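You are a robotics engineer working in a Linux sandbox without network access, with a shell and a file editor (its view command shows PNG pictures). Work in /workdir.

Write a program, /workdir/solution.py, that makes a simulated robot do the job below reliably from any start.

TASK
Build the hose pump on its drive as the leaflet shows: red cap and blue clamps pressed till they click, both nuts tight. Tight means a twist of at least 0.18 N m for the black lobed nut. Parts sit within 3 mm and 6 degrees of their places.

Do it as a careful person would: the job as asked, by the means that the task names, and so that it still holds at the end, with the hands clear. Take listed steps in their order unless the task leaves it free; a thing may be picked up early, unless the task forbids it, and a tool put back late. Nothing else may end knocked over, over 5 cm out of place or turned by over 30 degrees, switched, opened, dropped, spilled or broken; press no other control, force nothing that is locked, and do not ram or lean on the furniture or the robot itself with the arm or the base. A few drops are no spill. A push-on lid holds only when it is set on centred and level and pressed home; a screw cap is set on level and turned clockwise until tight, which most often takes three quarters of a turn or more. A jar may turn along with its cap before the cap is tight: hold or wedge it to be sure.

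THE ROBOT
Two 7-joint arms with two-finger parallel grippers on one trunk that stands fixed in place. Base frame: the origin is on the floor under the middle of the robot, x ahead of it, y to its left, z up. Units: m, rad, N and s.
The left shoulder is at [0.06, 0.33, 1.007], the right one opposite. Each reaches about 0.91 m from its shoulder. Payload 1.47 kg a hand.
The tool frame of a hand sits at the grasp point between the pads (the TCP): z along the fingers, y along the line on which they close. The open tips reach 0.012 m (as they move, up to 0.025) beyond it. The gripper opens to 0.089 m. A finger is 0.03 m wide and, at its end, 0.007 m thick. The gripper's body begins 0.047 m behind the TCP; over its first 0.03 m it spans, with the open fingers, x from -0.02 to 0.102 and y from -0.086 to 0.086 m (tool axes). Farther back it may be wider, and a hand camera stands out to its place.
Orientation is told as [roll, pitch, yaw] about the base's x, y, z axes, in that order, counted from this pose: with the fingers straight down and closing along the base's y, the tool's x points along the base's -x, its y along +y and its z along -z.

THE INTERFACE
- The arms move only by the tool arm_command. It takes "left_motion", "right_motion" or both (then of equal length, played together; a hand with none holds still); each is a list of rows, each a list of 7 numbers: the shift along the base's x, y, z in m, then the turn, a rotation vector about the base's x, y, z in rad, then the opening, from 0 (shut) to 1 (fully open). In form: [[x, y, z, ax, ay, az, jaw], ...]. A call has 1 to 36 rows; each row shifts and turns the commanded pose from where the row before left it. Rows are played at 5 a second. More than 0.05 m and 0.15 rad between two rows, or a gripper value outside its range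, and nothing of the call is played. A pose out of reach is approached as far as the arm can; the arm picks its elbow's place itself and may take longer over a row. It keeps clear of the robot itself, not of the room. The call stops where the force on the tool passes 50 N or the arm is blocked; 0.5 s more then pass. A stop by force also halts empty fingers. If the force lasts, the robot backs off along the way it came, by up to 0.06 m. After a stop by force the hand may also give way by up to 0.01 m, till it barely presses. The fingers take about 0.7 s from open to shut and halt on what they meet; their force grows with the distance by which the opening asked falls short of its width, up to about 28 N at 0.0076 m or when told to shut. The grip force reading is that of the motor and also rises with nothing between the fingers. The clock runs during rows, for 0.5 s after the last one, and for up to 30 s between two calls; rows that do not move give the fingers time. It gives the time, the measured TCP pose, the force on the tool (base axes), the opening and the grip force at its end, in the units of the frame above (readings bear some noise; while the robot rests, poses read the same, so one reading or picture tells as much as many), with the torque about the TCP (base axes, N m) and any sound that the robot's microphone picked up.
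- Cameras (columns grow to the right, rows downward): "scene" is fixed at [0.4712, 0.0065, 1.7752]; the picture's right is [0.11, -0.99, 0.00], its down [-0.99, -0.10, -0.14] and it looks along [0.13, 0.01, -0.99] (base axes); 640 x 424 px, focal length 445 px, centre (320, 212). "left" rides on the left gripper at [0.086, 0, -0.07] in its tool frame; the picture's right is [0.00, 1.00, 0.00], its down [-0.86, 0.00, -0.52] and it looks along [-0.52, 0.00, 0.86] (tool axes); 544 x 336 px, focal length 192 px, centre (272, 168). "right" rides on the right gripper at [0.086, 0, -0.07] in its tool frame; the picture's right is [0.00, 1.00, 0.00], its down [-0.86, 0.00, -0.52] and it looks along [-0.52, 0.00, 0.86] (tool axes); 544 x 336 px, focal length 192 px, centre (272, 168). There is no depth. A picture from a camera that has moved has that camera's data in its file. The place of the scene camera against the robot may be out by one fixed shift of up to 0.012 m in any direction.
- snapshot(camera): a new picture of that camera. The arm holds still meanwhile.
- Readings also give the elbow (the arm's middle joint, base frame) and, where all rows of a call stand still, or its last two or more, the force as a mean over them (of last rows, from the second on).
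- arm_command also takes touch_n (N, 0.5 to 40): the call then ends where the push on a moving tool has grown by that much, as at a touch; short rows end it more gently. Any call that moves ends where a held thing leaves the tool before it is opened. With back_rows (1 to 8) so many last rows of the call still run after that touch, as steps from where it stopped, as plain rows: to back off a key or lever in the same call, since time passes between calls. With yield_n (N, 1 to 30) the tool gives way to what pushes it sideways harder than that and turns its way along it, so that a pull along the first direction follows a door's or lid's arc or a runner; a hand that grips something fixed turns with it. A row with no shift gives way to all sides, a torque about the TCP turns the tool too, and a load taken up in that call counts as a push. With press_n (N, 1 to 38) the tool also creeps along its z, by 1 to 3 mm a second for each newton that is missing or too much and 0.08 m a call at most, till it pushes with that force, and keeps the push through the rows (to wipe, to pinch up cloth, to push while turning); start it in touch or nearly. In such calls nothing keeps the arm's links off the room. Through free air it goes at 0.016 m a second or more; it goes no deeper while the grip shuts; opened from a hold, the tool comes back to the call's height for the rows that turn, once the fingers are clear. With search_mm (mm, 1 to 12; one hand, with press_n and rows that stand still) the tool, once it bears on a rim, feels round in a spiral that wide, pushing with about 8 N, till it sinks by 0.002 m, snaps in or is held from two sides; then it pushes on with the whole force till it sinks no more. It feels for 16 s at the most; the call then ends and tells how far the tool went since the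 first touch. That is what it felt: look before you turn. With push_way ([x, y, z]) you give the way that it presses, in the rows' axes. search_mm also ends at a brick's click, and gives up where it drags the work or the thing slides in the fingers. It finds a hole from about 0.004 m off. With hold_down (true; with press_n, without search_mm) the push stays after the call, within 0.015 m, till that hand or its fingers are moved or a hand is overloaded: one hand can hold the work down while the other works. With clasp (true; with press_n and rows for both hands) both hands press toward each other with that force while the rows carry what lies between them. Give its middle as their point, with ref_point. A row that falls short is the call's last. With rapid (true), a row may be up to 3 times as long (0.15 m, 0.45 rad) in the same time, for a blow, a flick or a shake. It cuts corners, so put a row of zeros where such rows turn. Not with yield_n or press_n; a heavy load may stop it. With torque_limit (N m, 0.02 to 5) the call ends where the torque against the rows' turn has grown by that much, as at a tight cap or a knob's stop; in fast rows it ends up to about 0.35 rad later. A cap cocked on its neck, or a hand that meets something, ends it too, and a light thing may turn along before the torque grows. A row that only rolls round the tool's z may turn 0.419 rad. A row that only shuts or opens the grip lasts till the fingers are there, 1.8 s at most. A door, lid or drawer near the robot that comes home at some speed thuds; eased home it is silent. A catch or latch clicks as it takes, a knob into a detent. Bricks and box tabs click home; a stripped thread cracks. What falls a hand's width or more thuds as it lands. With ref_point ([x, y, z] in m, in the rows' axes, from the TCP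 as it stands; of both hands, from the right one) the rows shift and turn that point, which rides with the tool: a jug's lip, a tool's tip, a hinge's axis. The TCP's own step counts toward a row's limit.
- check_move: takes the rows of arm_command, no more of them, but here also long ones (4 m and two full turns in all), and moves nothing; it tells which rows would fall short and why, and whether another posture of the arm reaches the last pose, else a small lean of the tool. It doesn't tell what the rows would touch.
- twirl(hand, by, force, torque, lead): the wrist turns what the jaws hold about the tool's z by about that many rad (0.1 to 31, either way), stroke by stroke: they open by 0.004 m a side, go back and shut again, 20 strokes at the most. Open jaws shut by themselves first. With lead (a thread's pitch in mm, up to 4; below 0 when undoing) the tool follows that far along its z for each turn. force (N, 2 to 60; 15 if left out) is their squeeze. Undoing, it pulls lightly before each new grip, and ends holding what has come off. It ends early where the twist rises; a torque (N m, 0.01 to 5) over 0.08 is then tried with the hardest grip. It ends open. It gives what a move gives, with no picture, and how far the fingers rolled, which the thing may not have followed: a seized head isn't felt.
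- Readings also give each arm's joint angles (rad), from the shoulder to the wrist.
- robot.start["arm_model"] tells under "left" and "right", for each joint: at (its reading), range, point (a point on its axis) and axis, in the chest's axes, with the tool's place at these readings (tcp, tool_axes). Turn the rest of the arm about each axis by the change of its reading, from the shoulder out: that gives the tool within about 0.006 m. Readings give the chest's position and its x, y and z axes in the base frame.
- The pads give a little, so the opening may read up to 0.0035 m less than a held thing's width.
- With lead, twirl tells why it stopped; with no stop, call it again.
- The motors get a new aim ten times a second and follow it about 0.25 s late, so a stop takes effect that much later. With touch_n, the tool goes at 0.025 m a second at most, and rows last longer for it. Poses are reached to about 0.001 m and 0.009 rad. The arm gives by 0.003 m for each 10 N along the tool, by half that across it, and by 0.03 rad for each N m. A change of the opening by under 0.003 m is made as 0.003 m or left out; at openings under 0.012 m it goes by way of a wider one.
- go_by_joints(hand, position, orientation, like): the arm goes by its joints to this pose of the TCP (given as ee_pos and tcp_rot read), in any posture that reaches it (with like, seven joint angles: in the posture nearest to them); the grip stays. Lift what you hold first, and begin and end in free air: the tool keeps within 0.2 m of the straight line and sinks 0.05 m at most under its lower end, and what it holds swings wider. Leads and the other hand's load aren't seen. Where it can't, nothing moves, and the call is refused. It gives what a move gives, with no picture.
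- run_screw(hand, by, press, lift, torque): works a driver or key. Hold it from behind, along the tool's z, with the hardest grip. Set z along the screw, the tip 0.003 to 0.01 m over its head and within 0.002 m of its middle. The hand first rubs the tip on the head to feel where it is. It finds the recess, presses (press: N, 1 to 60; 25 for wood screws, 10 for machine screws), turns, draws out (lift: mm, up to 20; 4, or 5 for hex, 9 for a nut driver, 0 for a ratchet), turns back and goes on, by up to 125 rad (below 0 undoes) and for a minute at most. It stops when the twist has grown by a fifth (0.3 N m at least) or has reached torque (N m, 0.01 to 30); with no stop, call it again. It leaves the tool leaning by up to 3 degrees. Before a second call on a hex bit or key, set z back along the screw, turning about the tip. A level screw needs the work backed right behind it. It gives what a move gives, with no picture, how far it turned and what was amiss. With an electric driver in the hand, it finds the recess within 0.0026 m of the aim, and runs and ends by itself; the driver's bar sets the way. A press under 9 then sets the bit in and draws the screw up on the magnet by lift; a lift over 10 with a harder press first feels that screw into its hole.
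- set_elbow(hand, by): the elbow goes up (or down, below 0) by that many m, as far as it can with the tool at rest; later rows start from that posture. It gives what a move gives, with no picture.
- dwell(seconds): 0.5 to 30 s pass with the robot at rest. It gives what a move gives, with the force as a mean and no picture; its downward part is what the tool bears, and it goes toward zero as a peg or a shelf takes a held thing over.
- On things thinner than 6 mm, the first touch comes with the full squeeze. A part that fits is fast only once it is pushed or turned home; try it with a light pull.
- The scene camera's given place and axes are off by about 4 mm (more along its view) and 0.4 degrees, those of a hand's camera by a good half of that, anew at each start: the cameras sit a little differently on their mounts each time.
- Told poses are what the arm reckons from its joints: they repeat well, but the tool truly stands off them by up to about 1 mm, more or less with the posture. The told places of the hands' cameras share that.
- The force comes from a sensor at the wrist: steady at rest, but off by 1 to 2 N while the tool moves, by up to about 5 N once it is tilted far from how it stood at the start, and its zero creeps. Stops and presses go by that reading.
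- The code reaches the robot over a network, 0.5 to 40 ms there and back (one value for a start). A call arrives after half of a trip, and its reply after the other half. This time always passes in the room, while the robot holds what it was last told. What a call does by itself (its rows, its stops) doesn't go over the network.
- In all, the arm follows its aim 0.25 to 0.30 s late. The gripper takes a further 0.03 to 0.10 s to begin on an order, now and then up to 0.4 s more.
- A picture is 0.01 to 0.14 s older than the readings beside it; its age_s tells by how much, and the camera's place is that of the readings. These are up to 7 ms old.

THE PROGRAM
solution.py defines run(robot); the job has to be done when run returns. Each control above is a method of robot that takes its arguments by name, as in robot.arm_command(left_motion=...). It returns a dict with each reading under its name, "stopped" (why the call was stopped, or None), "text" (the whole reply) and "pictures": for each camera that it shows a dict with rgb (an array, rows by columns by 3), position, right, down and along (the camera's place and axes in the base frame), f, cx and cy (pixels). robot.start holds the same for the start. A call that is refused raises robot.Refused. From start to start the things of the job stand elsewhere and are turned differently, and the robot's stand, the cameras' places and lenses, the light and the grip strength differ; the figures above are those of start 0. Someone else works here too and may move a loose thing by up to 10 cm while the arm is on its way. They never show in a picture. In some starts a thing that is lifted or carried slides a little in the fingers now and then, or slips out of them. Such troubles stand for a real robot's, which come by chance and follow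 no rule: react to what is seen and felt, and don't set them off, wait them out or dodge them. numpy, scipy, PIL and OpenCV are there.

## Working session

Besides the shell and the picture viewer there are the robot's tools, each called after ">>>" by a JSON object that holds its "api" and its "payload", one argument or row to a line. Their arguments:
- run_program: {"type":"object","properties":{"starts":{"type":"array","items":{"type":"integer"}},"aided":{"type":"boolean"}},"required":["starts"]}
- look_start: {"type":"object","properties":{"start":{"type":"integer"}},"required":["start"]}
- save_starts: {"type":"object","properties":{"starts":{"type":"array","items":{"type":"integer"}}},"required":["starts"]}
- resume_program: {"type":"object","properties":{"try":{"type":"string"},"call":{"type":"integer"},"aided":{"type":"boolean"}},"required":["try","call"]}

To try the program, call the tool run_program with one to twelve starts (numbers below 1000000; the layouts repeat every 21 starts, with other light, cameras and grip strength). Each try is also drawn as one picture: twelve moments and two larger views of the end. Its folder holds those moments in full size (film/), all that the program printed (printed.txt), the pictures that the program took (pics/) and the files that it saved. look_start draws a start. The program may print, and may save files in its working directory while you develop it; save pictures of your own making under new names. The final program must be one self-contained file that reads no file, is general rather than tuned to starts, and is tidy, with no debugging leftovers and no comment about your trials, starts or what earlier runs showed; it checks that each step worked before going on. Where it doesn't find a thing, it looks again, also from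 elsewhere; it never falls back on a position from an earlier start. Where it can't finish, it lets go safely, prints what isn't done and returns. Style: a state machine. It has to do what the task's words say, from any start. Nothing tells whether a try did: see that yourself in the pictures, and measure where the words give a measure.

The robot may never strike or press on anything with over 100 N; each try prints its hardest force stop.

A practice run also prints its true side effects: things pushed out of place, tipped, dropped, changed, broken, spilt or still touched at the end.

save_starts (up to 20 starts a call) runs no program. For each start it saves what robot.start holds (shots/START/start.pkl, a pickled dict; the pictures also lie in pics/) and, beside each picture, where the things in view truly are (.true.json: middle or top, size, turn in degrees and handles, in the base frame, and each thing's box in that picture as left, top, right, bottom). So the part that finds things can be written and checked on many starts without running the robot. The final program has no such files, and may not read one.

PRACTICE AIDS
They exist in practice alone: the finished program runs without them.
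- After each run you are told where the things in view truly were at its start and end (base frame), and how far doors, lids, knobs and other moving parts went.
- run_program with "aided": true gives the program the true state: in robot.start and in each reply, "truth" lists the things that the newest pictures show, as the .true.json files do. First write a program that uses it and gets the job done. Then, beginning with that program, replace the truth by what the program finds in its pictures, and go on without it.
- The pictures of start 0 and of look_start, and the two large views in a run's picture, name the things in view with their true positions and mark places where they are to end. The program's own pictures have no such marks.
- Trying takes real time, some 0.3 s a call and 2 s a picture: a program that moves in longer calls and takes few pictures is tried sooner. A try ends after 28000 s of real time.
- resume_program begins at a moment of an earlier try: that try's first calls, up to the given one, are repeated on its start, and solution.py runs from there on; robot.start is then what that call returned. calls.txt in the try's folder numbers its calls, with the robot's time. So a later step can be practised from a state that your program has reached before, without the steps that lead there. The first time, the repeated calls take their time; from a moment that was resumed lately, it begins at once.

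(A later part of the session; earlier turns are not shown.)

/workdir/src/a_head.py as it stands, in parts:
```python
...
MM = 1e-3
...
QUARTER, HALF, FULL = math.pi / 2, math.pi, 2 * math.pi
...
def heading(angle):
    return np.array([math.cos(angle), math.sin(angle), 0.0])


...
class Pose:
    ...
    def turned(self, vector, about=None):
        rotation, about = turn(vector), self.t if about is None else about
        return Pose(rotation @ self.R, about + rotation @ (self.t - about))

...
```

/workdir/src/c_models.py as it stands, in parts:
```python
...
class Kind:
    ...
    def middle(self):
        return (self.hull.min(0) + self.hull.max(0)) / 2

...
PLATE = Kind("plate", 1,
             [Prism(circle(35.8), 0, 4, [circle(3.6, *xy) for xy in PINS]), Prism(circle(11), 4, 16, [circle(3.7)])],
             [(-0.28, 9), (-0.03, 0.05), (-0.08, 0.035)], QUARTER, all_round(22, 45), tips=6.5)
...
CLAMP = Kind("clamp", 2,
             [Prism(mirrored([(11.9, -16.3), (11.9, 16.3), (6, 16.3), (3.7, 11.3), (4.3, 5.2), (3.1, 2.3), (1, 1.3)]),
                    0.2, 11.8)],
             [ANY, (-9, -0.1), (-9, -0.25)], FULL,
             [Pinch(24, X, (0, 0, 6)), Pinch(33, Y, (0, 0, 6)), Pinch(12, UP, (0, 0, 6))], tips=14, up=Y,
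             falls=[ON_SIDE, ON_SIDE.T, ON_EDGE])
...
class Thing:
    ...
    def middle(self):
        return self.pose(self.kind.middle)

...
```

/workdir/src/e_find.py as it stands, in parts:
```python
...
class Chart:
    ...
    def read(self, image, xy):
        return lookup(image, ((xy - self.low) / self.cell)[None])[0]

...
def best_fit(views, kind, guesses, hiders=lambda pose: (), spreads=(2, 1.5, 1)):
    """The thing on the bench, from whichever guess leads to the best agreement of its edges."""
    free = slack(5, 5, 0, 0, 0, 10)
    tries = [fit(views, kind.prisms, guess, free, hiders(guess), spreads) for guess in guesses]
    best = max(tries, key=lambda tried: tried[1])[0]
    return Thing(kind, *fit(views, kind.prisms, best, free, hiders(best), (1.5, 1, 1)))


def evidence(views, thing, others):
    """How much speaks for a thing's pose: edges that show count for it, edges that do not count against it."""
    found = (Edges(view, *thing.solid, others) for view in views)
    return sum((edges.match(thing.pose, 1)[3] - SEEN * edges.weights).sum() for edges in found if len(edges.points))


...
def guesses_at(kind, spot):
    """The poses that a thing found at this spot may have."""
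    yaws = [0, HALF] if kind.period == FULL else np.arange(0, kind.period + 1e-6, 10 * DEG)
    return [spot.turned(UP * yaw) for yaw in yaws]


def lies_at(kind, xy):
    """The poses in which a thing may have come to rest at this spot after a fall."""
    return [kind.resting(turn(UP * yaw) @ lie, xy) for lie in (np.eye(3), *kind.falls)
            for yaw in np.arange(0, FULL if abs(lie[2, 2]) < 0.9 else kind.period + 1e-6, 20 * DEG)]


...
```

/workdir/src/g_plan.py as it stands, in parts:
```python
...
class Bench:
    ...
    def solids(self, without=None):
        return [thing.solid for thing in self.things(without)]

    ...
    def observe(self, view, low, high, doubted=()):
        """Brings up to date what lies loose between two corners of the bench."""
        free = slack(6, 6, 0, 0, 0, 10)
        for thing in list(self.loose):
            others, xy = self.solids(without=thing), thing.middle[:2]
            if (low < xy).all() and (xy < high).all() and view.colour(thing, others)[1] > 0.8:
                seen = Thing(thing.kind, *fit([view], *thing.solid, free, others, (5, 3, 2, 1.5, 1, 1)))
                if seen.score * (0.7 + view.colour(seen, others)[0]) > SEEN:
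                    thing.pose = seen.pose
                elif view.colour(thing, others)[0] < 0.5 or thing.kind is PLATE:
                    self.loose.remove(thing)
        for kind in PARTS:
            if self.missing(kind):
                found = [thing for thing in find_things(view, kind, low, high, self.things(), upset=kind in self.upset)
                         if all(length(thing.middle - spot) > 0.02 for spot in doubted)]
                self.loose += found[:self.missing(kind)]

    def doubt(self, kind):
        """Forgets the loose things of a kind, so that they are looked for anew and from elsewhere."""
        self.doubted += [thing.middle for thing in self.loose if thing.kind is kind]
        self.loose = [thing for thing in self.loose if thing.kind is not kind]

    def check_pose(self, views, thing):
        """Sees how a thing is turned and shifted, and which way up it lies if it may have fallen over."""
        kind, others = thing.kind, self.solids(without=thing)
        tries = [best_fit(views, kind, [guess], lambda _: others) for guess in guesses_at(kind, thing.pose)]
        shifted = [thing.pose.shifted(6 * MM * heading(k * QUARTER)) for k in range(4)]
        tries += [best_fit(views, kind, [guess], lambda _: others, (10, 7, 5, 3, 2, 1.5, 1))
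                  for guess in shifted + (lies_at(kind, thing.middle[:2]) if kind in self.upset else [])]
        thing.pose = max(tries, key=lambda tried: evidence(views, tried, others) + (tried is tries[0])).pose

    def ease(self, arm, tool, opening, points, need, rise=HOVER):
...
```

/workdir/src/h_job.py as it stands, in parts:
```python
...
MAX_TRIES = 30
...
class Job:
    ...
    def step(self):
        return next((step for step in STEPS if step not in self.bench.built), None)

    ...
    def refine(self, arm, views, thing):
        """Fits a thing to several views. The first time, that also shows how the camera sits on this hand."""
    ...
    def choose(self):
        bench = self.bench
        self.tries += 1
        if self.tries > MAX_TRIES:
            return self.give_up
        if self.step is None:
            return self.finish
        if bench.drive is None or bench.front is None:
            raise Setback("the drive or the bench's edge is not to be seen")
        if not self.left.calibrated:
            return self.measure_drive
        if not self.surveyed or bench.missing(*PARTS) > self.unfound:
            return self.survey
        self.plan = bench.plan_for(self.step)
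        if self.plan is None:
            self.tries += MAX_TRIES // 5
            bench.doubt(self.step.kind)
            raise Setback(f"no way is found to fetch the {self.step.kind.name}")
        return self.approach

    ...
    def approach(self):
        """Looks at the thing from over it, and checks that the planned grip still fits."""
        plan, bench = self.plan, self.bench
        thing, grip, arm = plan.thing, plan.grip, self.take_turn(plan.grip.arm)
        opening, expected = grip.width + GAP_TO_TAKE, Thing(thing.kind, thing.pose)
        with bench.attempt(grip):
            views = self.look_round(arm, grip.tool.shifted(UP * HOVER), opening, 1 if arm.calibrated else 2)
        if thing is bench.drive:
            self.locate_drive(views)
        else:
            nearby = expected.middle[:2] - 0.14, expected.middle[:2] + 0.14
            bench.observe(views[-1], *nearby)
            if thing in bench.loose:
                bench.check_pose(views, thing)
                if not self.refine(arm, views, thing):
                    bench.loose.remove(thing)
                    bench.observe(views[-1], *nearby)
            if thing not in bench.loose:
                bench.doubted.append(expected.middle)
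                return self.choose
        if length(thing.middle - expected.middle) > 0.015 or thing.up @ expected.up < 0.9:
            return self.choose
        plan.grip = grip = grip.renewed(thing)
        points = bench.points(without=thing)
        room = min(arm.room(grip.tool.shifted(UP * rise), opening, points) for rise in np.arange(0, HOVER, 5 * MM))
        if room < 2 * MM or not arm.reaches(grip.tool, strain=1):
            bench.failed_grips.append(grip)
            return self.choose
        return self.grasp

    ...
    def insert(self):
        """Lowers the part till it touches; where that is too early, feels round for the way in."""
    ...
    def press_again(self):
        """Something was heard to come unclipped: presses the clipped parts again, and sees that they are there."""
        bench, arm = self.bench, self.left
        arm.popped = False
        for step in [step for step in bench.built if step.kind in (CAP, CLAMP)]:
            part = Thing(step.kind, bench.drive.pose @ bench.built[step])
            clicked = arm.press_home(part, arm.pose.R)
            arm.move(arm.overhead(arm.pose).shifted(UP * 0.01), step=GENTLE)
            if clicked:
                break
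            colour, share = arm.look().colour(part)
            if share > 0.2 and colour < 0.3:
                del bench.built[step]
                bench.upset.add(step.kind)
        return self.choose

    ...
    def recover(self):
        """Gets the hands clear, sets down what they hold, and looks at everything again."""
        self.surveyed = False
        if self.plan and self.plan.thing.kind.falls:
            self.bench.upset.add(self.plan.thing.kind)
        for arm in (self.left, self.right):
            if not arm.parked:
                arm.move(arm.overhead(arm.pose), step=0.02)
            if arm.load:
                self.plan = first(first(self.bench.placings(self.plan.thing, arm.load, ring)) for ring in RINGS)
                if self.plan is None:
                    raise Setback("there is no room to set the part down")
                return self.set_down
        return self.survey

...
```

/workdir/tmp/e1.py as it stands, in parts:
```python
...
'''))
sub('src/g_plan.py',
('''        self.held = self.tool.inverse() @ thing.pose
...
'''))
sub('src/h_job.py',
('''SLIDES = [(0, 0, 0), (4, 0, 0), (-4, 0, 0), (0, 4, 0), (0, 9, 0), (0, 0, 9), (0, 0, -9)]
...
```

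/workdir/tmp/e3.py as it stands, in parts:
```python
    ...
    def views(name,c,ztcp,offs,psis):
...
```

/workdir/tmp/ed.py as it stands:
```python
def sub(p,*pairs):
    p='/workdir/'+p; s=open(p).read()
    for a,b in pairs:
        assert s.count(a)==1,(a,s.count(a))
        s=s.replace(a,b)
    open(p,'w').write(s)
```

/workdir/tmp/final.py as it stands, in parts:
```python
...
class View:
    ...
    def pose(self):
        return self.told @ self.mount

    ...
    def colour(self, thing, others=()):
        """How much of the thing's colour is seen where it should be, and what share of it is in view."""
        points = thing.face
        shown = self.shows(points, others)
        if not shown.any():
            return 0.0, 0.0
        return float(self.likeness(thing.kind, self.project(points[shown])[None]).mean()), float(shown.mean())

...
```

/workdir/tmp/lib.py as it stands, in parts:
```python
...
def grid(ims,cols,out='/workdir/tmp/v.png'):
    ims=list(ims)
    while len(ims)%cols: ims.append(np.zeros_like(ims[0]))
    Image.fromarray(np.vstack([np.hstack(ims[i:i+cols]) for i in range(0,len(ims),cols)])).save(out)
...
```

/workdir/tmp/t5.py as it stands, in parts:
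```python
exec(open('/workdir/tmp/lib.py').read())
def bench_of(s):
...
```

```bash
cd /workdir; python - <<'E'
import sys; sys.path.insert(0,'tmp')
from ed import sub
sub('src/g_plan.py',('''        """Sees how a thing is turned and shifted, and which way up it lies if it may have fallen over."""
        kind, others = thing.kind, self.solids(without=thing)
        tries = [best_fit(views, kind, [guess], lambda _: others) for guess in guesses_at(kind, thing.pose)]
        shifted = [thing.pose.shifted(6 * MM * heading(k * QUARTER)) for k in range(4)]
        tries += [best_fit(views, kind, [guess], lambda _: others, (10, 7, 5, 3, 2, 1.5, 1))
                  for guess in shifted + (lies_at(kind, thing.middle[:2]) if kind in self.upset else [])]
        thing.pose = max(tries, key=lambda tried: evidence(views, tried, others) + (tried is tries[0])).pose
''','''        """Sees just where a thing is, which way up it lies if it may have fallen over, and then how it is turned."""
        kind, others = thing.kind, self.solids(without=thing)

        def settle(guesses, spreads):
            kept = best_fit(views, kind, [thing.pose], lambda _: others)
            tries = [kept] + [best_fit(views, kind, [guess], lambda _: others, spreads) for guess in guesses]
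            thing.pose = max(tries, key=lambda tried: evidence(views, tried, others) + (tried is kept)).pose

        shifted = [thing.pose.shifted(6 * MM * heading(k * QUARTER)) for k in range(4)]
        settle(shifted + (lies_at(kind, thing.middle[:2]) if kind in self.upset else []), (10, 7, 5, 3, 2, 1.5, 1))
        settle(guesses_at(kind, thing.pose), (2, 1.5, 1))
'''),
('''    def doubt(self, kind):
''','''    def may_have_fallen(self, kind):
        """From now on, things of this kind are looked for in every way in which they can come to rest."""
        if kind.falls:
            self.upset.add(kind)

    def doubt(self, kind):
'''))
sub('src/h_job.py',('''                if not self.refine(arm, views, thing):
                    bench.loose.remove(thing)
                    bench.observe(views[-1], *nearby)
            if thing not in bench.loose:
                bench.doubted.append(expected.middle)
''','''                if not self.refine(arm, views, thing):
                    bench.loose.remove(thing)
                    bench.observe(views[-1], *nearby)
            if thing not in bench.loose:
                bench.doubted.append(expected.middle)
                if thing.kind is CLAMP and expected.upright:
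                    bench.may_have_fallen(CLAMP)
'''),
('''                bench.upset.add(step.kind)
''','''                bench.may_have_fallen(step.kind)
'''),
('''        if self.plan and self.plan.thing.kind.falls:
            self.bench.upset.add(self.plan.thing.kind)
''','''        if self.plan:
            self.bench.may_have_fallen(self.plan.thing.kind)
'''))
E
(timeout 560 python tmp/t40.py 1 202 203 213 214 215 216 > tmp/o1.txt 2>&1 &) ; timeout 560 python tmp/t40.py 2 217 218 219 220 221 222 > tmp/o2.txt 2>&1; sleep 15; cat tmp/o1.txt tmp/o2.txt | wc -l; grep -c '<<OLD' tmp/o1.txt tmp/o2.txt; grep -h -e '<<NEW' -e Error tmp/o1.txt tmp/o2.txt; grep -h -i 'observe\|lost' runs/034_*/log.txt | cut -c1-200 | head -40
```

```text
242
tmp/o1.txt:23
tmp/o2.txt:34
216 clamp lie 1.4 0.9 0.68 | 1.4 0.9 0.68 | 1.4 0.9 0.68 | 1.4 0.9 0.68 0.2s   <<OLD   <<<<NEW
220 plate up 0.0 13.7 0.84 | 0.2 13.7 0.84 | 0.2 13.7 0.84 | 0.2 13.7 0.84 0.6s    <<<<NEW
220 plate up 0.1 13.4 0.84 | 0.2 13.4 0.84 | 0.1 13.4 0.84 | 0.2 13.4 0.84 0.6s    <<<<NEW
220 plate up 0.0 8.4 0.84 | 0.0 8.4 0.84 | 0.0 8.4 0.84 | 0.0 8.4 0.84 0.6s    <<<<NEW
220 plate up 0.0 13.8 0.84 | 0.0 13.8 0.84 | 0.0 13.8 0.84 | 0.0 13.8 0.84 0.6s    <<<<NEW
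220 plate up 0.1 13.4 0.83 | 0.3 13.5 0.83 | 0.3 0.4 0.67 | 0.3 13.5 0.83 0.6s    <<<<NEW
220 plate up 0.0 13.7 0.85 | 0.0 13.7 0.85 | 0.0 13.7 0.85 | 0.0 13.7 0.85 0.7s    <<<<NEW
220 plate up 0.1 23.1 0.84 | 0.1 23.1 0.84 | 0.1 24.1 0.66 | 0.1 23.1 0.84 0.6s    <<<<NEW
220 plate up 0.1 21.1 0.84 | 0.1 21.1 0.84 | 0.1 21.1 0.84 | 0.1 21.1 0.84 0.7s    <<<<NEW
220 plate up 0.1 29.1 0.85 | 0.1 29.1 0.85 | 0.1 29.1 0.84 | 0.1 29.1 0.85 0.6s    <<<<NEW
      observe lost roller(672.0 120.1 740.0 y-1.1) new roller(617.5 140.1 749.4 y-46.2)0.66 missing []
      observe lost roller(727.6 -332.9 740.0 y3.5) new roller(727.5 -339.5 749.4 y99.1)0.50 missing []
      observe missing ['nut']
      observe missing ['nut']
      observe missing ['nut']
      observe missing ['nut']
      observe missing ['nut']
      observe missing ['nut']
      observe missing ['nut']
      observe missing ['nut']
      observe new nut(671.1 -329.3 740.0 y34.5)0.79 missing []
      observe lost roller(771.5 275.9 740.0 y-0.2) new roller(719.2 301.9 740.0 y1.3)0.79 missing []
      observe new cover(619.5 90.6 740.0 y-88.9)0.56 missing []
      observe missing ['nut']
      observe missing ['nut']
      observe missing ['nut']
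      observe missing ['nut']
      observe missing ['nut']
      observe missing ['nut']
      observe missing ['nut']
      observe missing ['nut']
      observe missing ['nut']
      observe missing ['nut']
      observe missing ['nut']
      observe missing ['nut']
      observe missing ['nut']
      observe missing ['nut']
      observe missing ['nut']
      observe missing ['nut']
      observe missing ['nut']
      observe missing ['nut']
      observe missing ['nut']
      observe missing ['nut']
      observe missing ['nut']
      observe missing ['nut']
      observe missing ['nut']
      observe missing ['nut']
      observe missing ['nut']
      observe missing ['nut']
      observe lost nut(566.7 -0.8 740.0 y18.3) new nut(494.8 -45.3 740.0 y17.7)0.67 missing []
```

```bash
cd /workdir; python - <<'E'
import sys; sys.path.insert(0,'tmp')
from ed import sub
sub('src/g_plan.py',('''                elif view.colour(thing, others)[0] < 0.5 or thing.kind is PLATE:
                    self.loose.remove(thing)
''','''                elif view.colour(thing, others)[0] < 0.5 or thing.kind is PLATE:
                    self.forget(thing)
'''),
('''    def doubt(self, kind):
        """Forgets the loose things of a kind, so that they are looked for anew and from elsewhere."""
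''','''    def forget(self, thing):
        """Takes a thing off the list; if it did not rest as such things come, the search allows for that."""
        self.loose.remove(thing)
        if thing.pose.lean > 0.5:
            self.may_have_fallen(thing.kind)

    def doubt(self, kind):
        """Forgets the loose things of a kind, so that they are looked for anew and from elsewhere."""
        self.may_have_fallen(kind)
'''))
sub('src/h_job.py',('''                    bench.loose.remove(thing)
                    bench.observe(views[-1], *nearby)
''','''                    bench.forget(thing)
                    bench.observe(views[-1], *nearby)
'''),
('''                if thing.kind is CLAMP and expected.upright:
                    bench.may_have_fallen(CLAMP)
''',''),
('''        if bench.drive is None or bench.front is None:
''','''        if self.tries > MAX_TRIES // 4:
            bench.may_have_fallen(self.step.kind)
        if bench.drive is None or bench.front is None:
'''))
E
python tmp/build.py --final; python tmp/tidy.py; cat src/a_head.py | head -60; cut -c1-60 runs/035_start226/calls.txt | sed -n '1,80p' | paste - - - -; ls runs/035_start226/pics | grep png | head -50 | tr '\n' ' '
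```

```text
1761 lines
"""Builds the hose pump on its drive, in the leaflet's order.

The parts are found by fitting their shapes to the cameras' pictures. The left arm builds them in; what it cannot
take as it lies is first moved or stood up on the bench. Job, at the end of the file, is the state machine.
"""
import math
from collections import Counter
from contextlib import contextmanager, suppress
from functools import cached_property, lru_cache
from itertools import chain, islice, product

import cv2
import numpy as np
from scipy.spatial import cKDTree
from scipy.spatial.transform import Rotation

MM = 1e-3
DEG = math.pi / 180
QUARTER, HALF, FULL = math.pi / 2, math.pi, 2 * math.pi
BENCH_Z = 0.74
X, Y, UP = np.eye(3)


# ---------------------------------------------------------------- poses

def wrap(angle, period=FULL):
    return (angle + period / 2) % period - period / 2


def turn(vector):
    return Rotation.from_rotvec(vector).as_matrix()


def length(vector):
    return np.linalg.norm(vector, axis=-1)


def unit(vector):
    return vector / (length(vector)[..., None] + 1e-12)


def bearing(vector):
    return math.atan2(vector[1], vector[0])


def heading(angle):
    return np.array([math.cos(angle), math.sin(angle), 0.0])


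def at_height(xy, z):
    return np.concatenate([xy, np.broadcast_to(z, np.shape(xy)[:-1])[..., None]], -1)


class Pose:
    """A rigid frame: rotation R and origin t."""

    def __init__(self, R=np.eye(3), t=(0, 0, 0)):
        self.R = np.array(R, float)
        self.t = np.array(t, float)

1 3.6 s go_by_joints	2 7.4 s go_by_joints	3 7.4 s snapshot	4 19.1 s arm_command
5 19.2 s snapshot	6 21.9 s arm_command	7 21.9 s snapshot	8 23.9 s arm_command
9 23.9 s snapshot	10 38.1 s arm_command	11 38.1 s snapshot	12 40.1 s arm_command
13 40.1 s snapshot	14 41.7 s arm_command	15 44.4 s arm_command	16 45.8 s arm_command
17 45.8 s snapshot	18 49.2 s arm_command	19 49.2 s snapshot	20 50.4 s arm_command
21 54.1 s arm_command	22 55.2 s arm_command	23 56.9 s arm_command	24 61.7 s arm_command
25 63.7 s arm_command	26 63.7 s snapshot	27 65.6 s arm_command	28 65.7 s snapshot
29 67.3 s arm_command	30 69.8 s arm_command	31 71.2 s arm_command	32 74.3 s arm_command
33 75.8 s arm_command	34 77.8 s arm_command	35 82.3 s arm_command	36 82.3 s snapshot
37 84.3 s arm_command	38 84.3 s snapshot	39 87.8 s arm_command	40 87.8 s snapshot
41 89.7 s arm_command	42 89.8 s snapshot	43 91.0 s arm_command	44 93.5 s arm_command
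45 94.9 s arm_command	46 98.0 s arm_command	47 99.5 s arm_command	48 101.5 s arm_command
49 105.2 s arm_command	50 105.2 s snapshot	51 107.2 s arm_command	52 107.2 s snapshot
53 110.7 s arm_command	54 110.7 s snapshot	55 112.7 s arm_command	56 112.7 s snapshot
57 113.9 s arm_command	58 116.5 s arm_command	59 117.8 s arm_command	60 120.9 s arm_command
61 122.5 s arm_command	62 124.4 s arm_command	63 128.2 s arm_command	64 128.2 s snapshot
65 130.1 s arm_command	66 130.1 s snapshot	67 135.6 s arm_command	68 136.9 s set_elbow
69 138.6 s arm_command	70 140.6 s arm_command	71 140.6 s snapshot	72 142.5 s arm_command
73 142.5 s snapshot	74 143.7 s arm_command	75 146.3 s arm_command	76 147.4 s arm_command
77 147.4 s snapshot	78 152.3 s arm_command	79 152.3 s snapshot	80 153.5 s arm_command
000_left.png 000_right.png 000_scene.png 004_scene.png 007_left.png 009_left.png 011_left.png 014_left.png 016_left.png 021_left.png 023_left.png 033_left.png 035_left.png 046_left.png 048_left.png 051_left.png 053_left.png 064_left.png 066_left.png 068_left.png 071_left.png 081_left.png 083_left.png 089_left.png 091_left.png 096_left.png 099_left.png 107_left.png 109_left.png 118_scene.png 120_left.png 123_left.png 125_left.png 128_left.png 132_left.png 134_left.png 137_left.png 139_left.png 141_left.png 146_left.png 149_left.png 151_left.png 156_left.png 158_left.png 160_left.png 163_left.png 165_left.png 169_left.png 173_left.png 175_left.png 
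```

```bash
cd /workdir; cut -c1-60 runs/035_start226/calls.txt | sed -n '81,120p' | paste - - - -; cat > tmp/q.py <<'E'
exec(open('/workdir/tmp/lib.py').read())
d='runs/035_start226/pics/'
ims=[]
for n in ['107_left','109_left','118_scene','132_left','134_left','137_left']:
    im=np.array(Image.open(d+n+'.png').convert('RGB')); im=cv2.resize(im,(544,336)); cv2.putText(im,n,(4,14),0,0.5,(255,255,0),1); ims.append(im)
grid(ims,3)
E
python tmp/q.py
```

```text
81 156.9 s arm_command	82 158.0 s arm_command	83 159.8 s arm_command	84 167.5 s arm_command
85 169.3 s arm_command	86 169.3 s snapshot	87 171.2 s arm_command	88 171.2 s snapshot
89 172.8 s arm_command	90 175.6 s arm_command	91 176.9 s arm_command	92 178.0 s arm_command
93 180.8 s arm_command	94 184.9 s arm_command	95 186.1 s go_by_joints	96 186.1 s snapshot
97 195.1 s arm_command	98 195.1 s snapshot	99 197.0 s arm_command	100 197.1 s snapshot
101 205.7 s arm_command	102 205.7 s snapshot	103 207.6 s arm_command	104 207.6 s snapshot
105 209.2 s arm_command	106 211.8 s arm_command	107 212.9 s arm_command	108 212.9 s snapshot
109 217.8 s arm_command	110 217.8 s snapshot	111 219.7 s arm_command	112 219.7 s snapshot
113 221.1 s arm_command	114 221.1 s snapshot	115 222.4 s arm_command	116 222.5 s snapshot
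117 223.9 s arm_command	118 230.4 s arm_command	119 232.4 s arm_command	120 232.4 s snapshot
```

View /workdir/tmp/v.png

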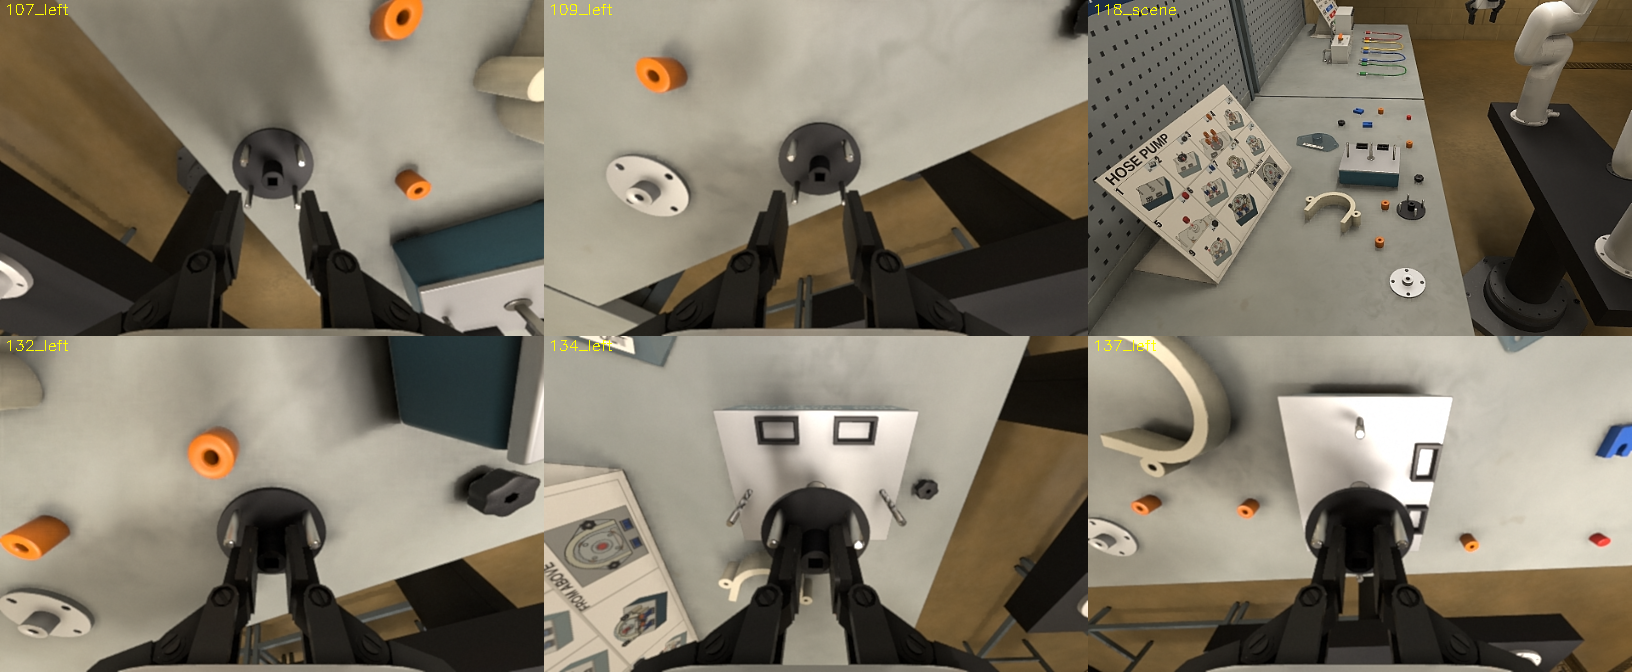

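```bash
cd /workdir; cp solution.py tmp/final_036.py; python -c "import ast;ast.parse(open('solution.py').read())"
```

```text
(no output)
```

>>> {"api": "run_program", "payload": {
  "starts": [233,235,236,237,238,239,240,241,242,243,244,245]
}}

```text
start 233: the program ran to its end; ended at 1130 s after 449 calls; force stops 0; side effects: none; picture: runs/036_start233/film.png
truly, at the start (base frame, m): pump drive middle [0.697, 0.123, 0.796], turned 91.0 degrees; cream pump track middle [0.695, 0.363, 0.758], turned -179.0 degrees; black pump rotor middle [0.568, 0.487, 0.756], turned 13.0 degrees; orange roller middle [0.557, -0.056, 0.75], turned 61.0 degrees; orange roller middle [0.529, 0.156, 0.75], turned 150.0 degrees; orange roller middle [0.544, 0.091, 0.75], turned -93.0 degrees; orange roller middle [0.618, -0.03, 0.75], turned -164.0 degrees; silver rotor plate middle [0.534, 0.378, 0.749], turned 119.0 degrees; clear pump cover middle [0.868, -0.131, 0.754], turned -50.0 degrees; blue tube clamp middle [0.456, 0.066, 0.746], turned 22.0 degrees; black lobed nut middle [0.6, -0.203, 0.748], turned 59.0 degrees; blue tube clamp middle [0.5, -0.132, 0.746], turned -45.0 degrees; black lobed nut middle [0.478, -0.226, 0.748], turned 135.0 degrees; red rotor cap middle [0.585, 0.067, 0.747], turned 49.0 degrees
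truly, at the end (base frame, m): pump drive middle [0.646, 0.187, 0.796], turned 86.0 degrees; cream pump track middle [0.635, 0.189, 0.816], turned 85.0 degrees; black pump rotor middle [0.642, 0.187, 0.816], turned -2.0 degrees; clear pump cover middle [0.636, 0.188, 0.848], turned 86.0 degrees; blue tube clamp middle [0.7, 0.214, 0.815], turned 86.0 degrees; black lobed nut middle [0.638, 0.125, 0.848], turned 51.0 degrees; blue tube clamp middle [0.696, 0.154, 0.815], turned 86.0 degrees; black lobed nut middle [0.647, 0.25, 0.848], turned 166.0 degrees

start 235: the program ran to its end; ended at 1282 s after 561 calls; force stops 0; side effects: wp nut0 on the floor; picture: runs/036_start235/film.png
truly, at the start (base frame, m): pump drive middle [0.711, 0.148, 0.796], turned -84.0 degrees; cream pump track middle [0.681, 0.36, 0.758], turned 93.0 degrees; black pump rotor middle [0.538, 0.084, 0.756], turned 16.0 degrees; orange roller middle [0.836, 0.265, 0.75], turned 175.0 degrees; orange roller middle [0.668, -0.334, 0.75], turned 3.0 degrees; orange roller middle [0.526, 0.202, 0.75], turned -15.0 degrees; orange roller middle [0.582, 0.001, 0.75], turned -85.0 degrees; silver rotor plate middle [0.562, 0.46, 0.749], turned -179.0 degrees; clear pump cover middle [0.77, -0.083, 0.754], turned 120.0 degrees; blue tube clamp middle [0.551, -0.141, 0.746], turned -85.0 degrees; black lobed nut middle [0.885, -0.094, 0.748], turned 156.0 degrees; blue tube clamp middle [0.581, -0.216, 0.746], turned -170.0 degrees; black lobed nut middle [0.609, -0.098, 0.748], turned 22.0 degrees; red rotor cap middle [0.709, 0.031, 0.747], turned -180.0 degrees
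truly, at the end (base frame, m): pump drive middle [0.679, 0.16, 0.796], turned -84.0 degrees; cream pump track middle [0.691, 0.161, 0.816], turned -83.0 degrees; black pump rotor middle [0.683, 0.16, 0.816], turned 5.0 degrees; clear pump cover middle [0.69, 0.16, 0.848], turned -84.0 degrees; blue tube clamp middle [0.631, 0.124, 0.815], turned 96.0 degrees; blue tube clamp middle [0.624, 0.184, 0.815], turned 96.0 degrees; black lobed nut middle [0.69, 0.097, 0.848], turned 46.0 degrees
Setback: the part slipped out of the fingers.
Setback: the roller did not go into its seat.
Setback: the roller did not go into its seat.
Setback: no way is found to fetch the nut.
Setback: no way is found to fetch the nut.
Setback: no way is found to fetch the nut.
Setback: no way is found to fetch the nut.
Not done: nut

start 236: the program ran to its end; ended at 1234 s after 471 calls; force stops 0; side effects: none; picture: runs/036_start236/film.png
truly, at the start (base frame, m): pump drive middle [0.674, 0.054, 0.796], turned -93.0 degrees; cream pump track middle [0.761, 0.4, 0.758], turned 53.0 degrees; black pump rotor middle [0.566, 0.209, 0.756], turned 88.0 degrees; orange roller middle [0.644, 0.229, 0.75], turned 92.0 degrees; orange roller middle [0.797, -0.3, 0.75], turned -47.0 degrees; orange roller middle [0.613, -0.098, 0.75], turned 157.0 degrees; orange roller middle [0.649, -0.182, 0.75], turned -61.0 degrees; silver rotor plate middle [0.508, 0.097, 0.749], turned -150.0 degrees; clear pump cover middle [0.811, -0.136, 0.754], turned -149.0 degrees; blue tube clamp middle [0.51, -0.221, 0.746], turned 45.0 degrees; black lobed nut middle [0.697, -0.343, 0.748], turned 26.0 degrees; blue tube clamp middle [0.57, -0.327, 0.746], turned 25.0 degrees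; black lobed nut middle [0.567, -0.001, 0.748], turned 138.0 degrees; red rotor cap middle [0.681, -0.091, 0.747], turned 153.0 degrees
truly, at the end (base frame, m): pump drive middle [0.65, 0.076, 0.796], turned -94.0 degrees; cream pump track middle [0.662, 0.075, 0.816], turned -94.0 degrees; orange roller middle [0.636, 0.098, 0.815], turned 26.0 degrees; clear pump cover middle [0.661, 0.076, 0.848], turned -93.0 degrees; blue tube clamp middle [0.596, 0.05, 0.815], turned -94.0 degrees; black lobed nut middle [0.658, 0.139, 0.848], turned 51.0 degrees; blue tube clamp middle [0.6, 0.11, 0.815], turned -94.0 degrees; black lobed nut middle [0.65, 0.013, 0.848], turned 133.0 degrees

start 237: the program ran to its end; ended at 1200 s after 475 calls; force stops 0; side effects: none; picture: runs/036_start237/film.png
truly, at the start (base frame, m): pump drive middle [0.766, 0.235, 0.796], turned -89.0 degrees; cream pump track middle [0.869, 0.464, 0.758], turned -20.0 degrees; black pump rotor middle [0.687, 0.39, 0.756], turned -25.0 degrees; orange roller middle [0.588, 0.104, 0.75], turned -98.0 degrees; orange roller middle [0.571, -0.032, 0.75], turned 55.0 degrees; orange roller middle [0.57, 0.208, 0.75], turned -4.0 degrees; orange roller middle [0.723, 0.058, 0.75], turned 34.0 degrees; silver rotor plate middle [0.581, 0.412, 0.749], turned -172.0 degrees; clear pump cover middle [0.674, -0.099, 0.754], turned -69.0 degrees; blue tube clamp middle [0.574, 0.259, 0.746], turned 180.0 degrees; black lobed nut middle [0.567, -0.154, 0.748], turned 104.0 degrees; blue tube clamp middle [0.784, 0.004, 0.746], turned 103.0 degrees; black lobed nut middle [0.637, 0.19, 0.748], turned 137.0 degrees; red rotor cap middle [0.715, 0.114, 0.747], turned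 -79.0 degrees
truly, at the end (base frame, m): pump drive middle [0.71, 0.246, 0.796], turned -89.0 degrees; cream pump track middle [0.721, 0.245, 0.816], turned -89.0 degrees; clear pump cover middle [0.722, 0.245, 0.848], turned -89.0 degrees; blue tube clamp middle [0.658, 0.215, 0.815], turned -89.0 degrees; black lobed nut middle [0.713, 0.309, 0.848], turned 107.0 degrees; blue tube clamp middle [0.657, 0.275, 0.815], turned 91.0 degrees; black lobed nut middle [0.715, 0.183, 0.848], turned 131.0 degrees

start 238: the program ran to its end; ended at 1782 s after 828 calls; force stops 4, the hardest at 55 N; side effects: none; picture: runs/036_start238/film.png
truly, at the start (base frame, m): pump drive middle [0.717, 0.156, 0.796], turned -10.0 degrees; cream pump track middle [0.777, 0.403, 0.758], turned 47.0 degrees; black pump rotor middle [0.549, 0.124, 0.756], turned 31.0 degrees; orange roller middle [0.64, -0.303, 0.75], turned 174.0 degrees; orange roller middle [0.808, -0.021, 0.75], turned -171.0 degrees; orange roller middle [0.604, 0.005, 0.75], turned -140.0 degrees; orange roller middle [0.622, -0.047, 0.75], turned 158.0 degrees; silver rotor plate middle [0.623, 0.342, 0.749], turned -180.0 degrees; clear pump cover middle [0.711, -0.18, 0.754], turned -33.0 degrees; blue tube clamp middle [0.566, -0.255, 0.746], turned -15.0 degrees; black lobed nut middle [0.604, -0.375, 0.748], turned 34.0 degrees; blue tube clamp middle [0.729, -0.023, 0.746], turned -25.0 degrees; black lobed nut middle [0.82, -0.356, 0.748], turned -14.0 degrees; red rotor cap middle [0.539, 0.021, 0.747], turned 107.0 degrees
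truly, at the end (base frame, m): pump drive middle [0.65, 0.159, 0.796], turned -9.0 degrees; cream pump track middle [0.777, 0.403, 0.758], turned 47.0 degrees; black pump rotor middle [0.65, 0.163, 0.816], turned 80.0 degrees; orange roller middle [0.667, 0.139, 0.815], turned -142.0 degrees; orange roller middle [0.627, 0.146, 0.815], turned -123.0 degrees; silver rotor plate middle [0.65, 0.163, 0.834], turned 171.0 degrees; clear pump cover middle [0.711, -0.18, 0.754], turned -33.0 degrees; blue tube clamp middle [0.541, -0.152, 0.757], turned -60.0 degrees; black lobed nut middle [0.604, -0.375, 0.748], turned 34.0 degrees; blue tube clamp middle [0.671, 0.103, 0.815], turned -9.0 degrees; black lobed nut middle [0.82, -0.356, 0.748], turned -14.0 degrees; red rotor cap middle [0.65, 0.162, 0.85], turned 111.0 degrees
Setback: the part slipped out of the fingers.
Setback: the clamp did not go into its seat.
Setback: the clamp did not go into its seat.
Setback: the left arm was stopped: stopped in row 5 (left hand): the force on the tool passed its limit at 54 N (the readings are from after the stop); the commanded pose is now the measured one.
Setback: the left arm was stopped: stopped in row 5 (left hand): the force on the tool passed its limit at 54 N (the readings are from after the stop); the commanded pose is now the measured one.
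Setback: the left arm was stopped: stopped in row 5 (left hand): the force on the tool passed its limit at 55 N (the readings are from after the stop); the commanded pose is now the measured one.
Setback: the left arm was stopped: stopped in row 5 (left hand): the force on the tool passed its limit at 55 N (the readings are from after the stop); the commanded pose is now the measured one.
Setback: the seat of the clamp is out of reach.
Setback: the seat of the clamp is out of reach.
Setback: the seat of the clamp is out of reach.
Not done: clamp, clamp, track, cover, nut, nut

start 239: the program ran to its end; ended at 1232 s after 553 calls; force stops 0; side effects: none; picture: runs/036_start239/film.png
truly, at the start (base frame, m): pump drive middle [0.689, 0.232, 0.796], turned -173.0 degrees; cream pump track middle [0.693, 0.512, 0.758], turned -13.0 degrees; black pump rotor middle [0.485, 0.434, 0.756], turned 110.0 degrees; orange roller middle [0.496, -0.077, 0.75], turned -107.0 degrees; orange roller middle [0.584, -0.156, 0.75], turned -1.0 degrees; orange roller middle [0.555, 0.234, 0.75], turned 22.0 degrees; orange roller middle [0.569, 0.371, 0.75], turned 111.0 degrees; silver rotor plate middle [0.551, 0.554, 0.749], turned 87.0 degrees; clear pump cover middle [0.661, -0.021, 0.754], turned -138.0 degrees; blue tube clamp middle [0.48, 0.028, 0.746], turned 163.0 degrees; black lobed nut middle [0.529, -0.018, 0.748], turned -177.0 degrees; blue tube clamp middle [0.791, 0.077, 0.746], turned -12.0 degrees; black lobed nut middle [0.569, 0.119, 0.748], turned 19.0 degrees; red rotor cap middle [0.54, 0.277, 0.747], turned -34.0 degrees
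truly, at the end (base frame, m): pump drive middle [0.658, 0.253, 0.796], turned -175.0 degrees; cream pump track middle [0.693, 0.512, 0.758], turned -13.0 degrees; black pump rotor middle [0.658, 0.249, 0.816], turned 96.0 degrees; orange roller middle [0.676, 0.271, 0.815], turned 26.0 degrees; orange roller middle [0.636, 0.267, 0.815], turned -19.0 degrees; orange roller middle [0.64, 0.227, 0.815], turned 86.0 degrees; orange roller middle [0.68, 0.231, 0.815], turned -20.0 degrees; silver rotor plate middle [0.551, 0.554, 0.749], turned 87.0 degrees; clear pump cover middle [0.661, -0.021, 0.754], turned -138.0 degrees; blue tube clamp middle [0.48, 0.028, 0.746], turned 163.0 degrees; black lobed nut middle [0.529, -0.018, 0.748], turned -177.0 degrees; blue tube clamp middle [0.791, 0.077, 0.746], turned -12.0 degrees; black lobed nut middle [0.569, 0.119, 0.748], turned 19.0 degrees; red rotor cap middle [0.54, 0.277, 0.747], turned -34.0 degrees
Setback: the part slipped out of the fingers.
Setback: the part slipped out of the fingers.
Setback: no way is found to fetch the roller.
Not done: roller, plate, cap, clamp, clamp, track, cover, nut, nut

start 240: the program ran to its end; ended at 1176 s after 459 calls; force stops 0; side effects: none; picture: runs/036_start240/film.png
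truly, at the start (base frame, m): pump drive middle [0.672, 0.1, 0.796], turned 179.0 degrees; cream pump track middle [0.77, 0.325, 0.758], turned -68.0 degrees; black pump rotor middle [0.591, 0.26, 0.756], turned -153.0 degrees; orange roller middle [0.539, 0.056, 0.75], turned -117.0 degrees; orange roller middle [0.638, -0.08, 0.75], turned -74.0 degrees; orange roller middle [0.562, -0.165, 0.75], turned 41.0 degrees; orange roller middle [0.835, 0.202, 0.75], turned -131.0 degrees; silver rotor plate middle [0.647, 0.474, 0.749], turned 68.0 degrees; clear pump cover middle [0.742, -0.296, 0.754], turned -115.0 degrees; blue tube clamp middle [0.558, -0.219, 0.746], turned 73.0 degrees; black lobed nut middle [0.553, -0.105, 0.748], turned 167.0 degrees; blue tube clamp middle [0.66, 0.002, 0.746], turned 88.0 degrees; black lobed nut middle [0.636, -0.148, 0.748], turned -113.0 degrees; red rotor cap middle [0.742, -0.068, 0.747], turned -146.0 degrees
truly, at the end (base frame, m): pump drive middle [0.647, 0.133, 0.796], turned 178.0 degrees; cream pump track middle [0.647, 0.122, 0.816], turned 178.0 degrees; black pump rotor middle [0.646, 0.129, 0.816], turned -91.0 degrees; clear pump cover middle [0.647, 0.121, 0.848], turned 178.0 degrees; blue tube clamp middle [0.679, 0.184, 0.815], turned 178.0 degrees; black lobed nut middle [0.583, 0.132, 0.848], turned 113.0 degrees; blue tube clamp middle [0.619, 0.186, 0.815], turned 178.0 degrees; black lobed nut middle [0.709, 0.127, 0.848], turned -87.0 degrees

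start 241: the program ran to its end; ended at 1133 s after 422 calls; force stops 0; side effects: none; picture: runs/036_start241/film.png
truly, at the start (base frame, m): pump drive middle [0.675, 0.185, 0.796], turned 12.0 degrees; cream pump track middle [0.696, 0.382, 0.758], turned 102.0 degrees; black pump rotor middle [0.569, 0.391, 0.756], turned -156.0 degrees; orange roller middle [0.51, -0.006, 0.75], turned -92.0 degrees; orange roller middle [0.455, 0.332, 0.75], turned 170.0 degrees; orange roller middle [0.439, 0.267, 0.75], turned -17.0 degrees; orange roller middle [0.644, -0.221, 0.75], turned -35.0 degrees; silver rotor plate middle [0.601, 0.624, 0.749], turned -47.0 degrees; clear pump cover middle [0.687, -0.035, 0.754], turned 110.0 degrees; blue tube clamp middle [0.54, 0.228, 0.746], turned 140.0 degrees; black lobed nut middle [0.477, -0.079, 0.748], turned 16.0 degrees; blue tube clamp middle [0.46, 0.093, 0.746], turned 91.0 degrees; black lobed nut middle [0.524, 0.135, 0.748], turned -121.0 degrees; red rotor cap middle [0.547, -0.073, 0.747], turned -83.0 degrees
truly, at the end (base frame, m): pump drive middle [0.675, 0.185, 0.796], turned 12.0 degrees; cream pump track middle [0.672, 0.197, 0.816], turned 11.0 degrees; black pump rotor middle [0.674, 0.189, 0.816], turned -169.0 degrees; orange roller middle [0.658, 0.165, 0.815], turned 29.0 degrees; orange roller middle [0.698, 0.174, 0.815], turned -37.0 degrees; silver rotor plate middle [0.673, 0.189, 0.834], turned -79.0 degrees; clear pump cover middle [0.673, 0.197, 0.848], turned 12.0 degrees; blue tube clamp middle [0.656, 0.128, 0.815], turned 12.0 degrees; black lobed nut middle [0.612, 0.176, 0.848], turned -26.0 degrees; blue tube clamp middle [0.715, 0.141, 0.815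], turned -168.0 degrees; black lobed nut middle [0.736, 0.202, 0.848], turned -173.0 degrees

start 242: the program ran to its end; ended at 1187 s after 466 calls; force stops 0; side effects: none; picture: runs/036_start242/film.png
truly, at the start (base frame, m): pump drive middle [0.722, 0.195, 0.796], turned -174.0 degrees; cream pump track middle [0.784, 0.449, 0.758], turned 67.0 degrees; black pump rotor middle [0.559, 0.52, 0.756], turned -159.0 degrees; orange roller middle [0.445, 0.281, 0.75], turned -126.0 degrees; orange roller middle [0.551, -0.151, 0.75], turned 154.0 degrees; orange roller middle [0.514, 0.214, 0.75], turned -23.0 degrees; orange roller middle [0.631, 0.07, 0.75], turned 19.0 degrees; silver rotor plate middle [0.523, 0.336, 0.749], turned -74.0 degrees; clear pump cover middle [0.64, -0.022, 0.754], turned -173.0 degrees; blue tube clamp middle [0.545, 0.112, 0.746], turned 63.0 degrees; black lobed nut middle [0.664, -0.124, 0.748], turned 64.0 degrees; blue tube clamp middle [0.541, -0.208, 0.746], turned -20.0 degrees; black lobed nut middle [0.621, -0.24, 0.748], turned 16.0 degrees; red rotor cap middle [0.712, -0.179, 0.747], turned -13.0 degrees
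truly, at the end (base frame, m): pump drive middle [0.658, 0.209, 0.796], turned -176.0 degrees; cream pump track middle [0.659, 0.198, 0.816], turned -176.0 degrees; black pump rotor middle [0.658, 0.205, 0.816], turned -173.0 degrees; clear pump cover middle [0.659, 0.198, 0.848], turned -175.0 degrees; blue tube clamp middle [0.684, 0.263, 0.815], turned -176.0 degrees; black lobed nut middle [0.596, 0.2, 0.848], turned 6.0 degrees; blue tube clamp middle [0.624, 0.259, 0.815], turned 4.0 degrees; black lobed nut middle [0.721, 0.21, 0.848], turned 119.0 degrees
Setback: the left arm was stopped: out of reach.

start 243: the program ran to its end; ended at 1136 s after 444 calls; force stops 0; side effects: none; picture: runs/036_start243/film.png
truly, at the start (base frame, m): pump drive middle [0.726, 0.131, 0.796], turned 152.0 degrees; cream pump track middle [0.654, 0.464, 0.758], turned -72.0 degrees; black pump rotor middle [0.496, 0.391, 0.756], turned -39.0 degrees; orange roller middle [0.613, 0.262, 0.75], turned -179.0 degrees; orange roller middle [0.545, 0.268, 0.75], turned -21.0 degrees; orange roller middle [0.677, 0.275, 0.75], turned 98.0 degrees; orange roller middle [0.496, 0.283, 0.75], turned 66.0 degrees; silver rotor plate middle [0.497, 0.513, 0.749], turned 86.0 degrees; clear pump cover middle [0.801, -0.121, 0.754], turned -47.0 degrees; blue tube clamp middle [0.538, 0.153, 0.746], turned -50.0 degrees; black lobed nut middle [0.469, 0.133, 0.748], turned 103.0 degrees; blue tube clamp middle [0.589, 0.103, 0.746], turned 1.0 degrees; black lobed nut middle [0.598, -0.27, 0.748], turned 137.0 degrees; red rotor cap middle [0.475, -0.037, 0.747], turned 154.0 degrees
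truly, at the end (base frame, m): pump drive middle [0.656, 0.136, 0.796], turned 153.0 degrees; cream pump track middle [0.65, 0.126, 0.816], turned 153.0 degrees; black pump rotor middle [0.654, 0.133, 0.816], turned -22.0 degrees; clear pump cover middle [0.651, 0.126, 0.848], turned 154.0 degrees; blue tube clamp middle [0.652, 0.196, 0.815], turned 153.0 degrees; black lobed nut middle [0.598, 0.161, 0.848], turned 169.0 degrees; blue tube clamp middle [0.706, 0.169, 0.815], turned -27.0 degrees; black lobed nut middle [0.71, 0.104, 0.848], turned -129.0 degrees

start 244: the program ran to its end; ended at 1512 s after 621 calls; force stops 0; side effects: none; picture: runs/036_start244/film.png
truly, at the start (base frame, m): pump drive middle [0.834, 0.061, 0.796], turned -9.0 degrees; cream pump track middle [0.766, 0.33, 0.758], turned -27.0 degrees; black pump rotor middle [0.597, 0.293, 0.756], turned 53.0 degrees; orange roller middle [0.741, 0.172, 0.75], turned -93.0 degrees; orange roller middle [0.672, 0.12, 0.75], turned 110.0 degrees; orange roller middle [0.645, -0.207, 0.75], turned -162.0 degrees; orange roller middle [0.735, -0.343, 0.75], turned 114.0 degrees; silver rotor plate middle [0.664, 0.478, 0.749], turned 93.0 degrees; clear pump cover middle [0.84, -0.147, 0.754], turned -142.0 degrees; blue tube clamp middle [0.671, -0.029, 0.746], turned -66.0 degrees; black lobed nut middle [0.672, -0.327, 0.748], turned 151.0 degrees; blue tube clamp middle [0.605, 0.147, 0.746], turned -171.0 degrees; black lobed nut middle [0.729, -0.27, 0.748], turned 175.0 degrees; red rotor cap middle [0.654, -0.08, 0.747], turned 129.0 degrees
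truly, at the end (base frame, m): pump drive middle [0.643, 0.12, 0.796], turned -6.0 degrees; cream pump track middle [0.645, 0.131, 0.816], turned -6.0 degrees; black pump rotor middle [0.644, 0.124, 0.816], turned -6.0 degrees; orange roller middle [0.662, 0.101, 0.815], turned 102.0 degrees; silver rotor plate middle [0.643, 0.124, 0.834], turned 83.0 degrees; clear pump cover middle [0.645, 0.131, 0.848], turned -6.0 degrees; blue tube clamp middle [0.607, 0.072, 0.815], turned 174.0 degrees; black lobed nut middle [0.706, 0.117, 0.848], turned 117.0 degrees; blue tube clamp middle [0.667, 0.065, 0.815], turned 174.0 degrees; black lobed nut middle [0.581, 0.131, 0.848], turned -97.0 degrees
Setback: the left arm was stopped: out of reach.
Setback: the part slipped out of the fingers.

start 245: the program ran to its end; ended at 1185 s after 452 calls; force stops 0; side effects: none; picture: runs/036_start245/film.png
truly, at the start (base frame, m): pump drive middle [0.682, 0.3, 0.796], turned 113.0 degrees; cream pump track middle [0.89, 0.378, 0.758], turned 106.0 degrees; black pump rotor middle [0.75, 0.456, 0.756], turned -176.0 degrees; orange roller middle [0.641, -0.08, 0.75], turned -11.0 degrees; orange roller middle [0.668, 0.104, 0.75], turned -163.0 degrees; orange roller middle [0.554, 0.296, 0.75], turned -124.0 degrees; orange roller middle [0.732, -0.111, 0.75], turned 49.0 degrees; silver rotor plate middle [0.646, 0.481, 0.749], turned 92.0 degrees; clear pump cover middle [0.827, -0.022, 0.754], turned 174.0 degrees; blue tube clamp middle [0.674, 0.05, 0.746], turned -25.0 degrees; black lobed nut middle [0.674, -0.013, 0.748], turned 142.0 degrees; blue tube clamp middle [0.625, -0.131, 0.746], turned 69.0 degrees; black lobed nut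 middle [0.557, 0.182, 0.748], turned -2.0 degrees; red rotor cap middle [0.603, 0.172, 0.747], turned -84.0 degrees
truly, at the end (base frame, m): pump drive middle [0.68, 0.299, 0.796], turned 112.0 degrees; cream pump track middle [0.67, 0.295, 0.816], turned 112.0 degrees; black pump rotor middle [0.677, 0.297, 0.816], turned -158.0 degrees; clear pump cover middle [0.671, 0.294, 0.848], turned 112.0 degrees; blue tube clamp middle [0.717, 0.346, 0.815], turned 112.0 degrees; black lobed nut middle [0.701, 0.239, 0.848], turned 137.0 degrees; blue tube clamp middle [0.74, 0.291, 0.815], turned 112.0 degrees; black lobed nut middle [0.653, 0.355, 0.848], turned 13.0 degrees
Setback: the fingers missed the cap.
Setback: the part slipped out of the fingers.
```

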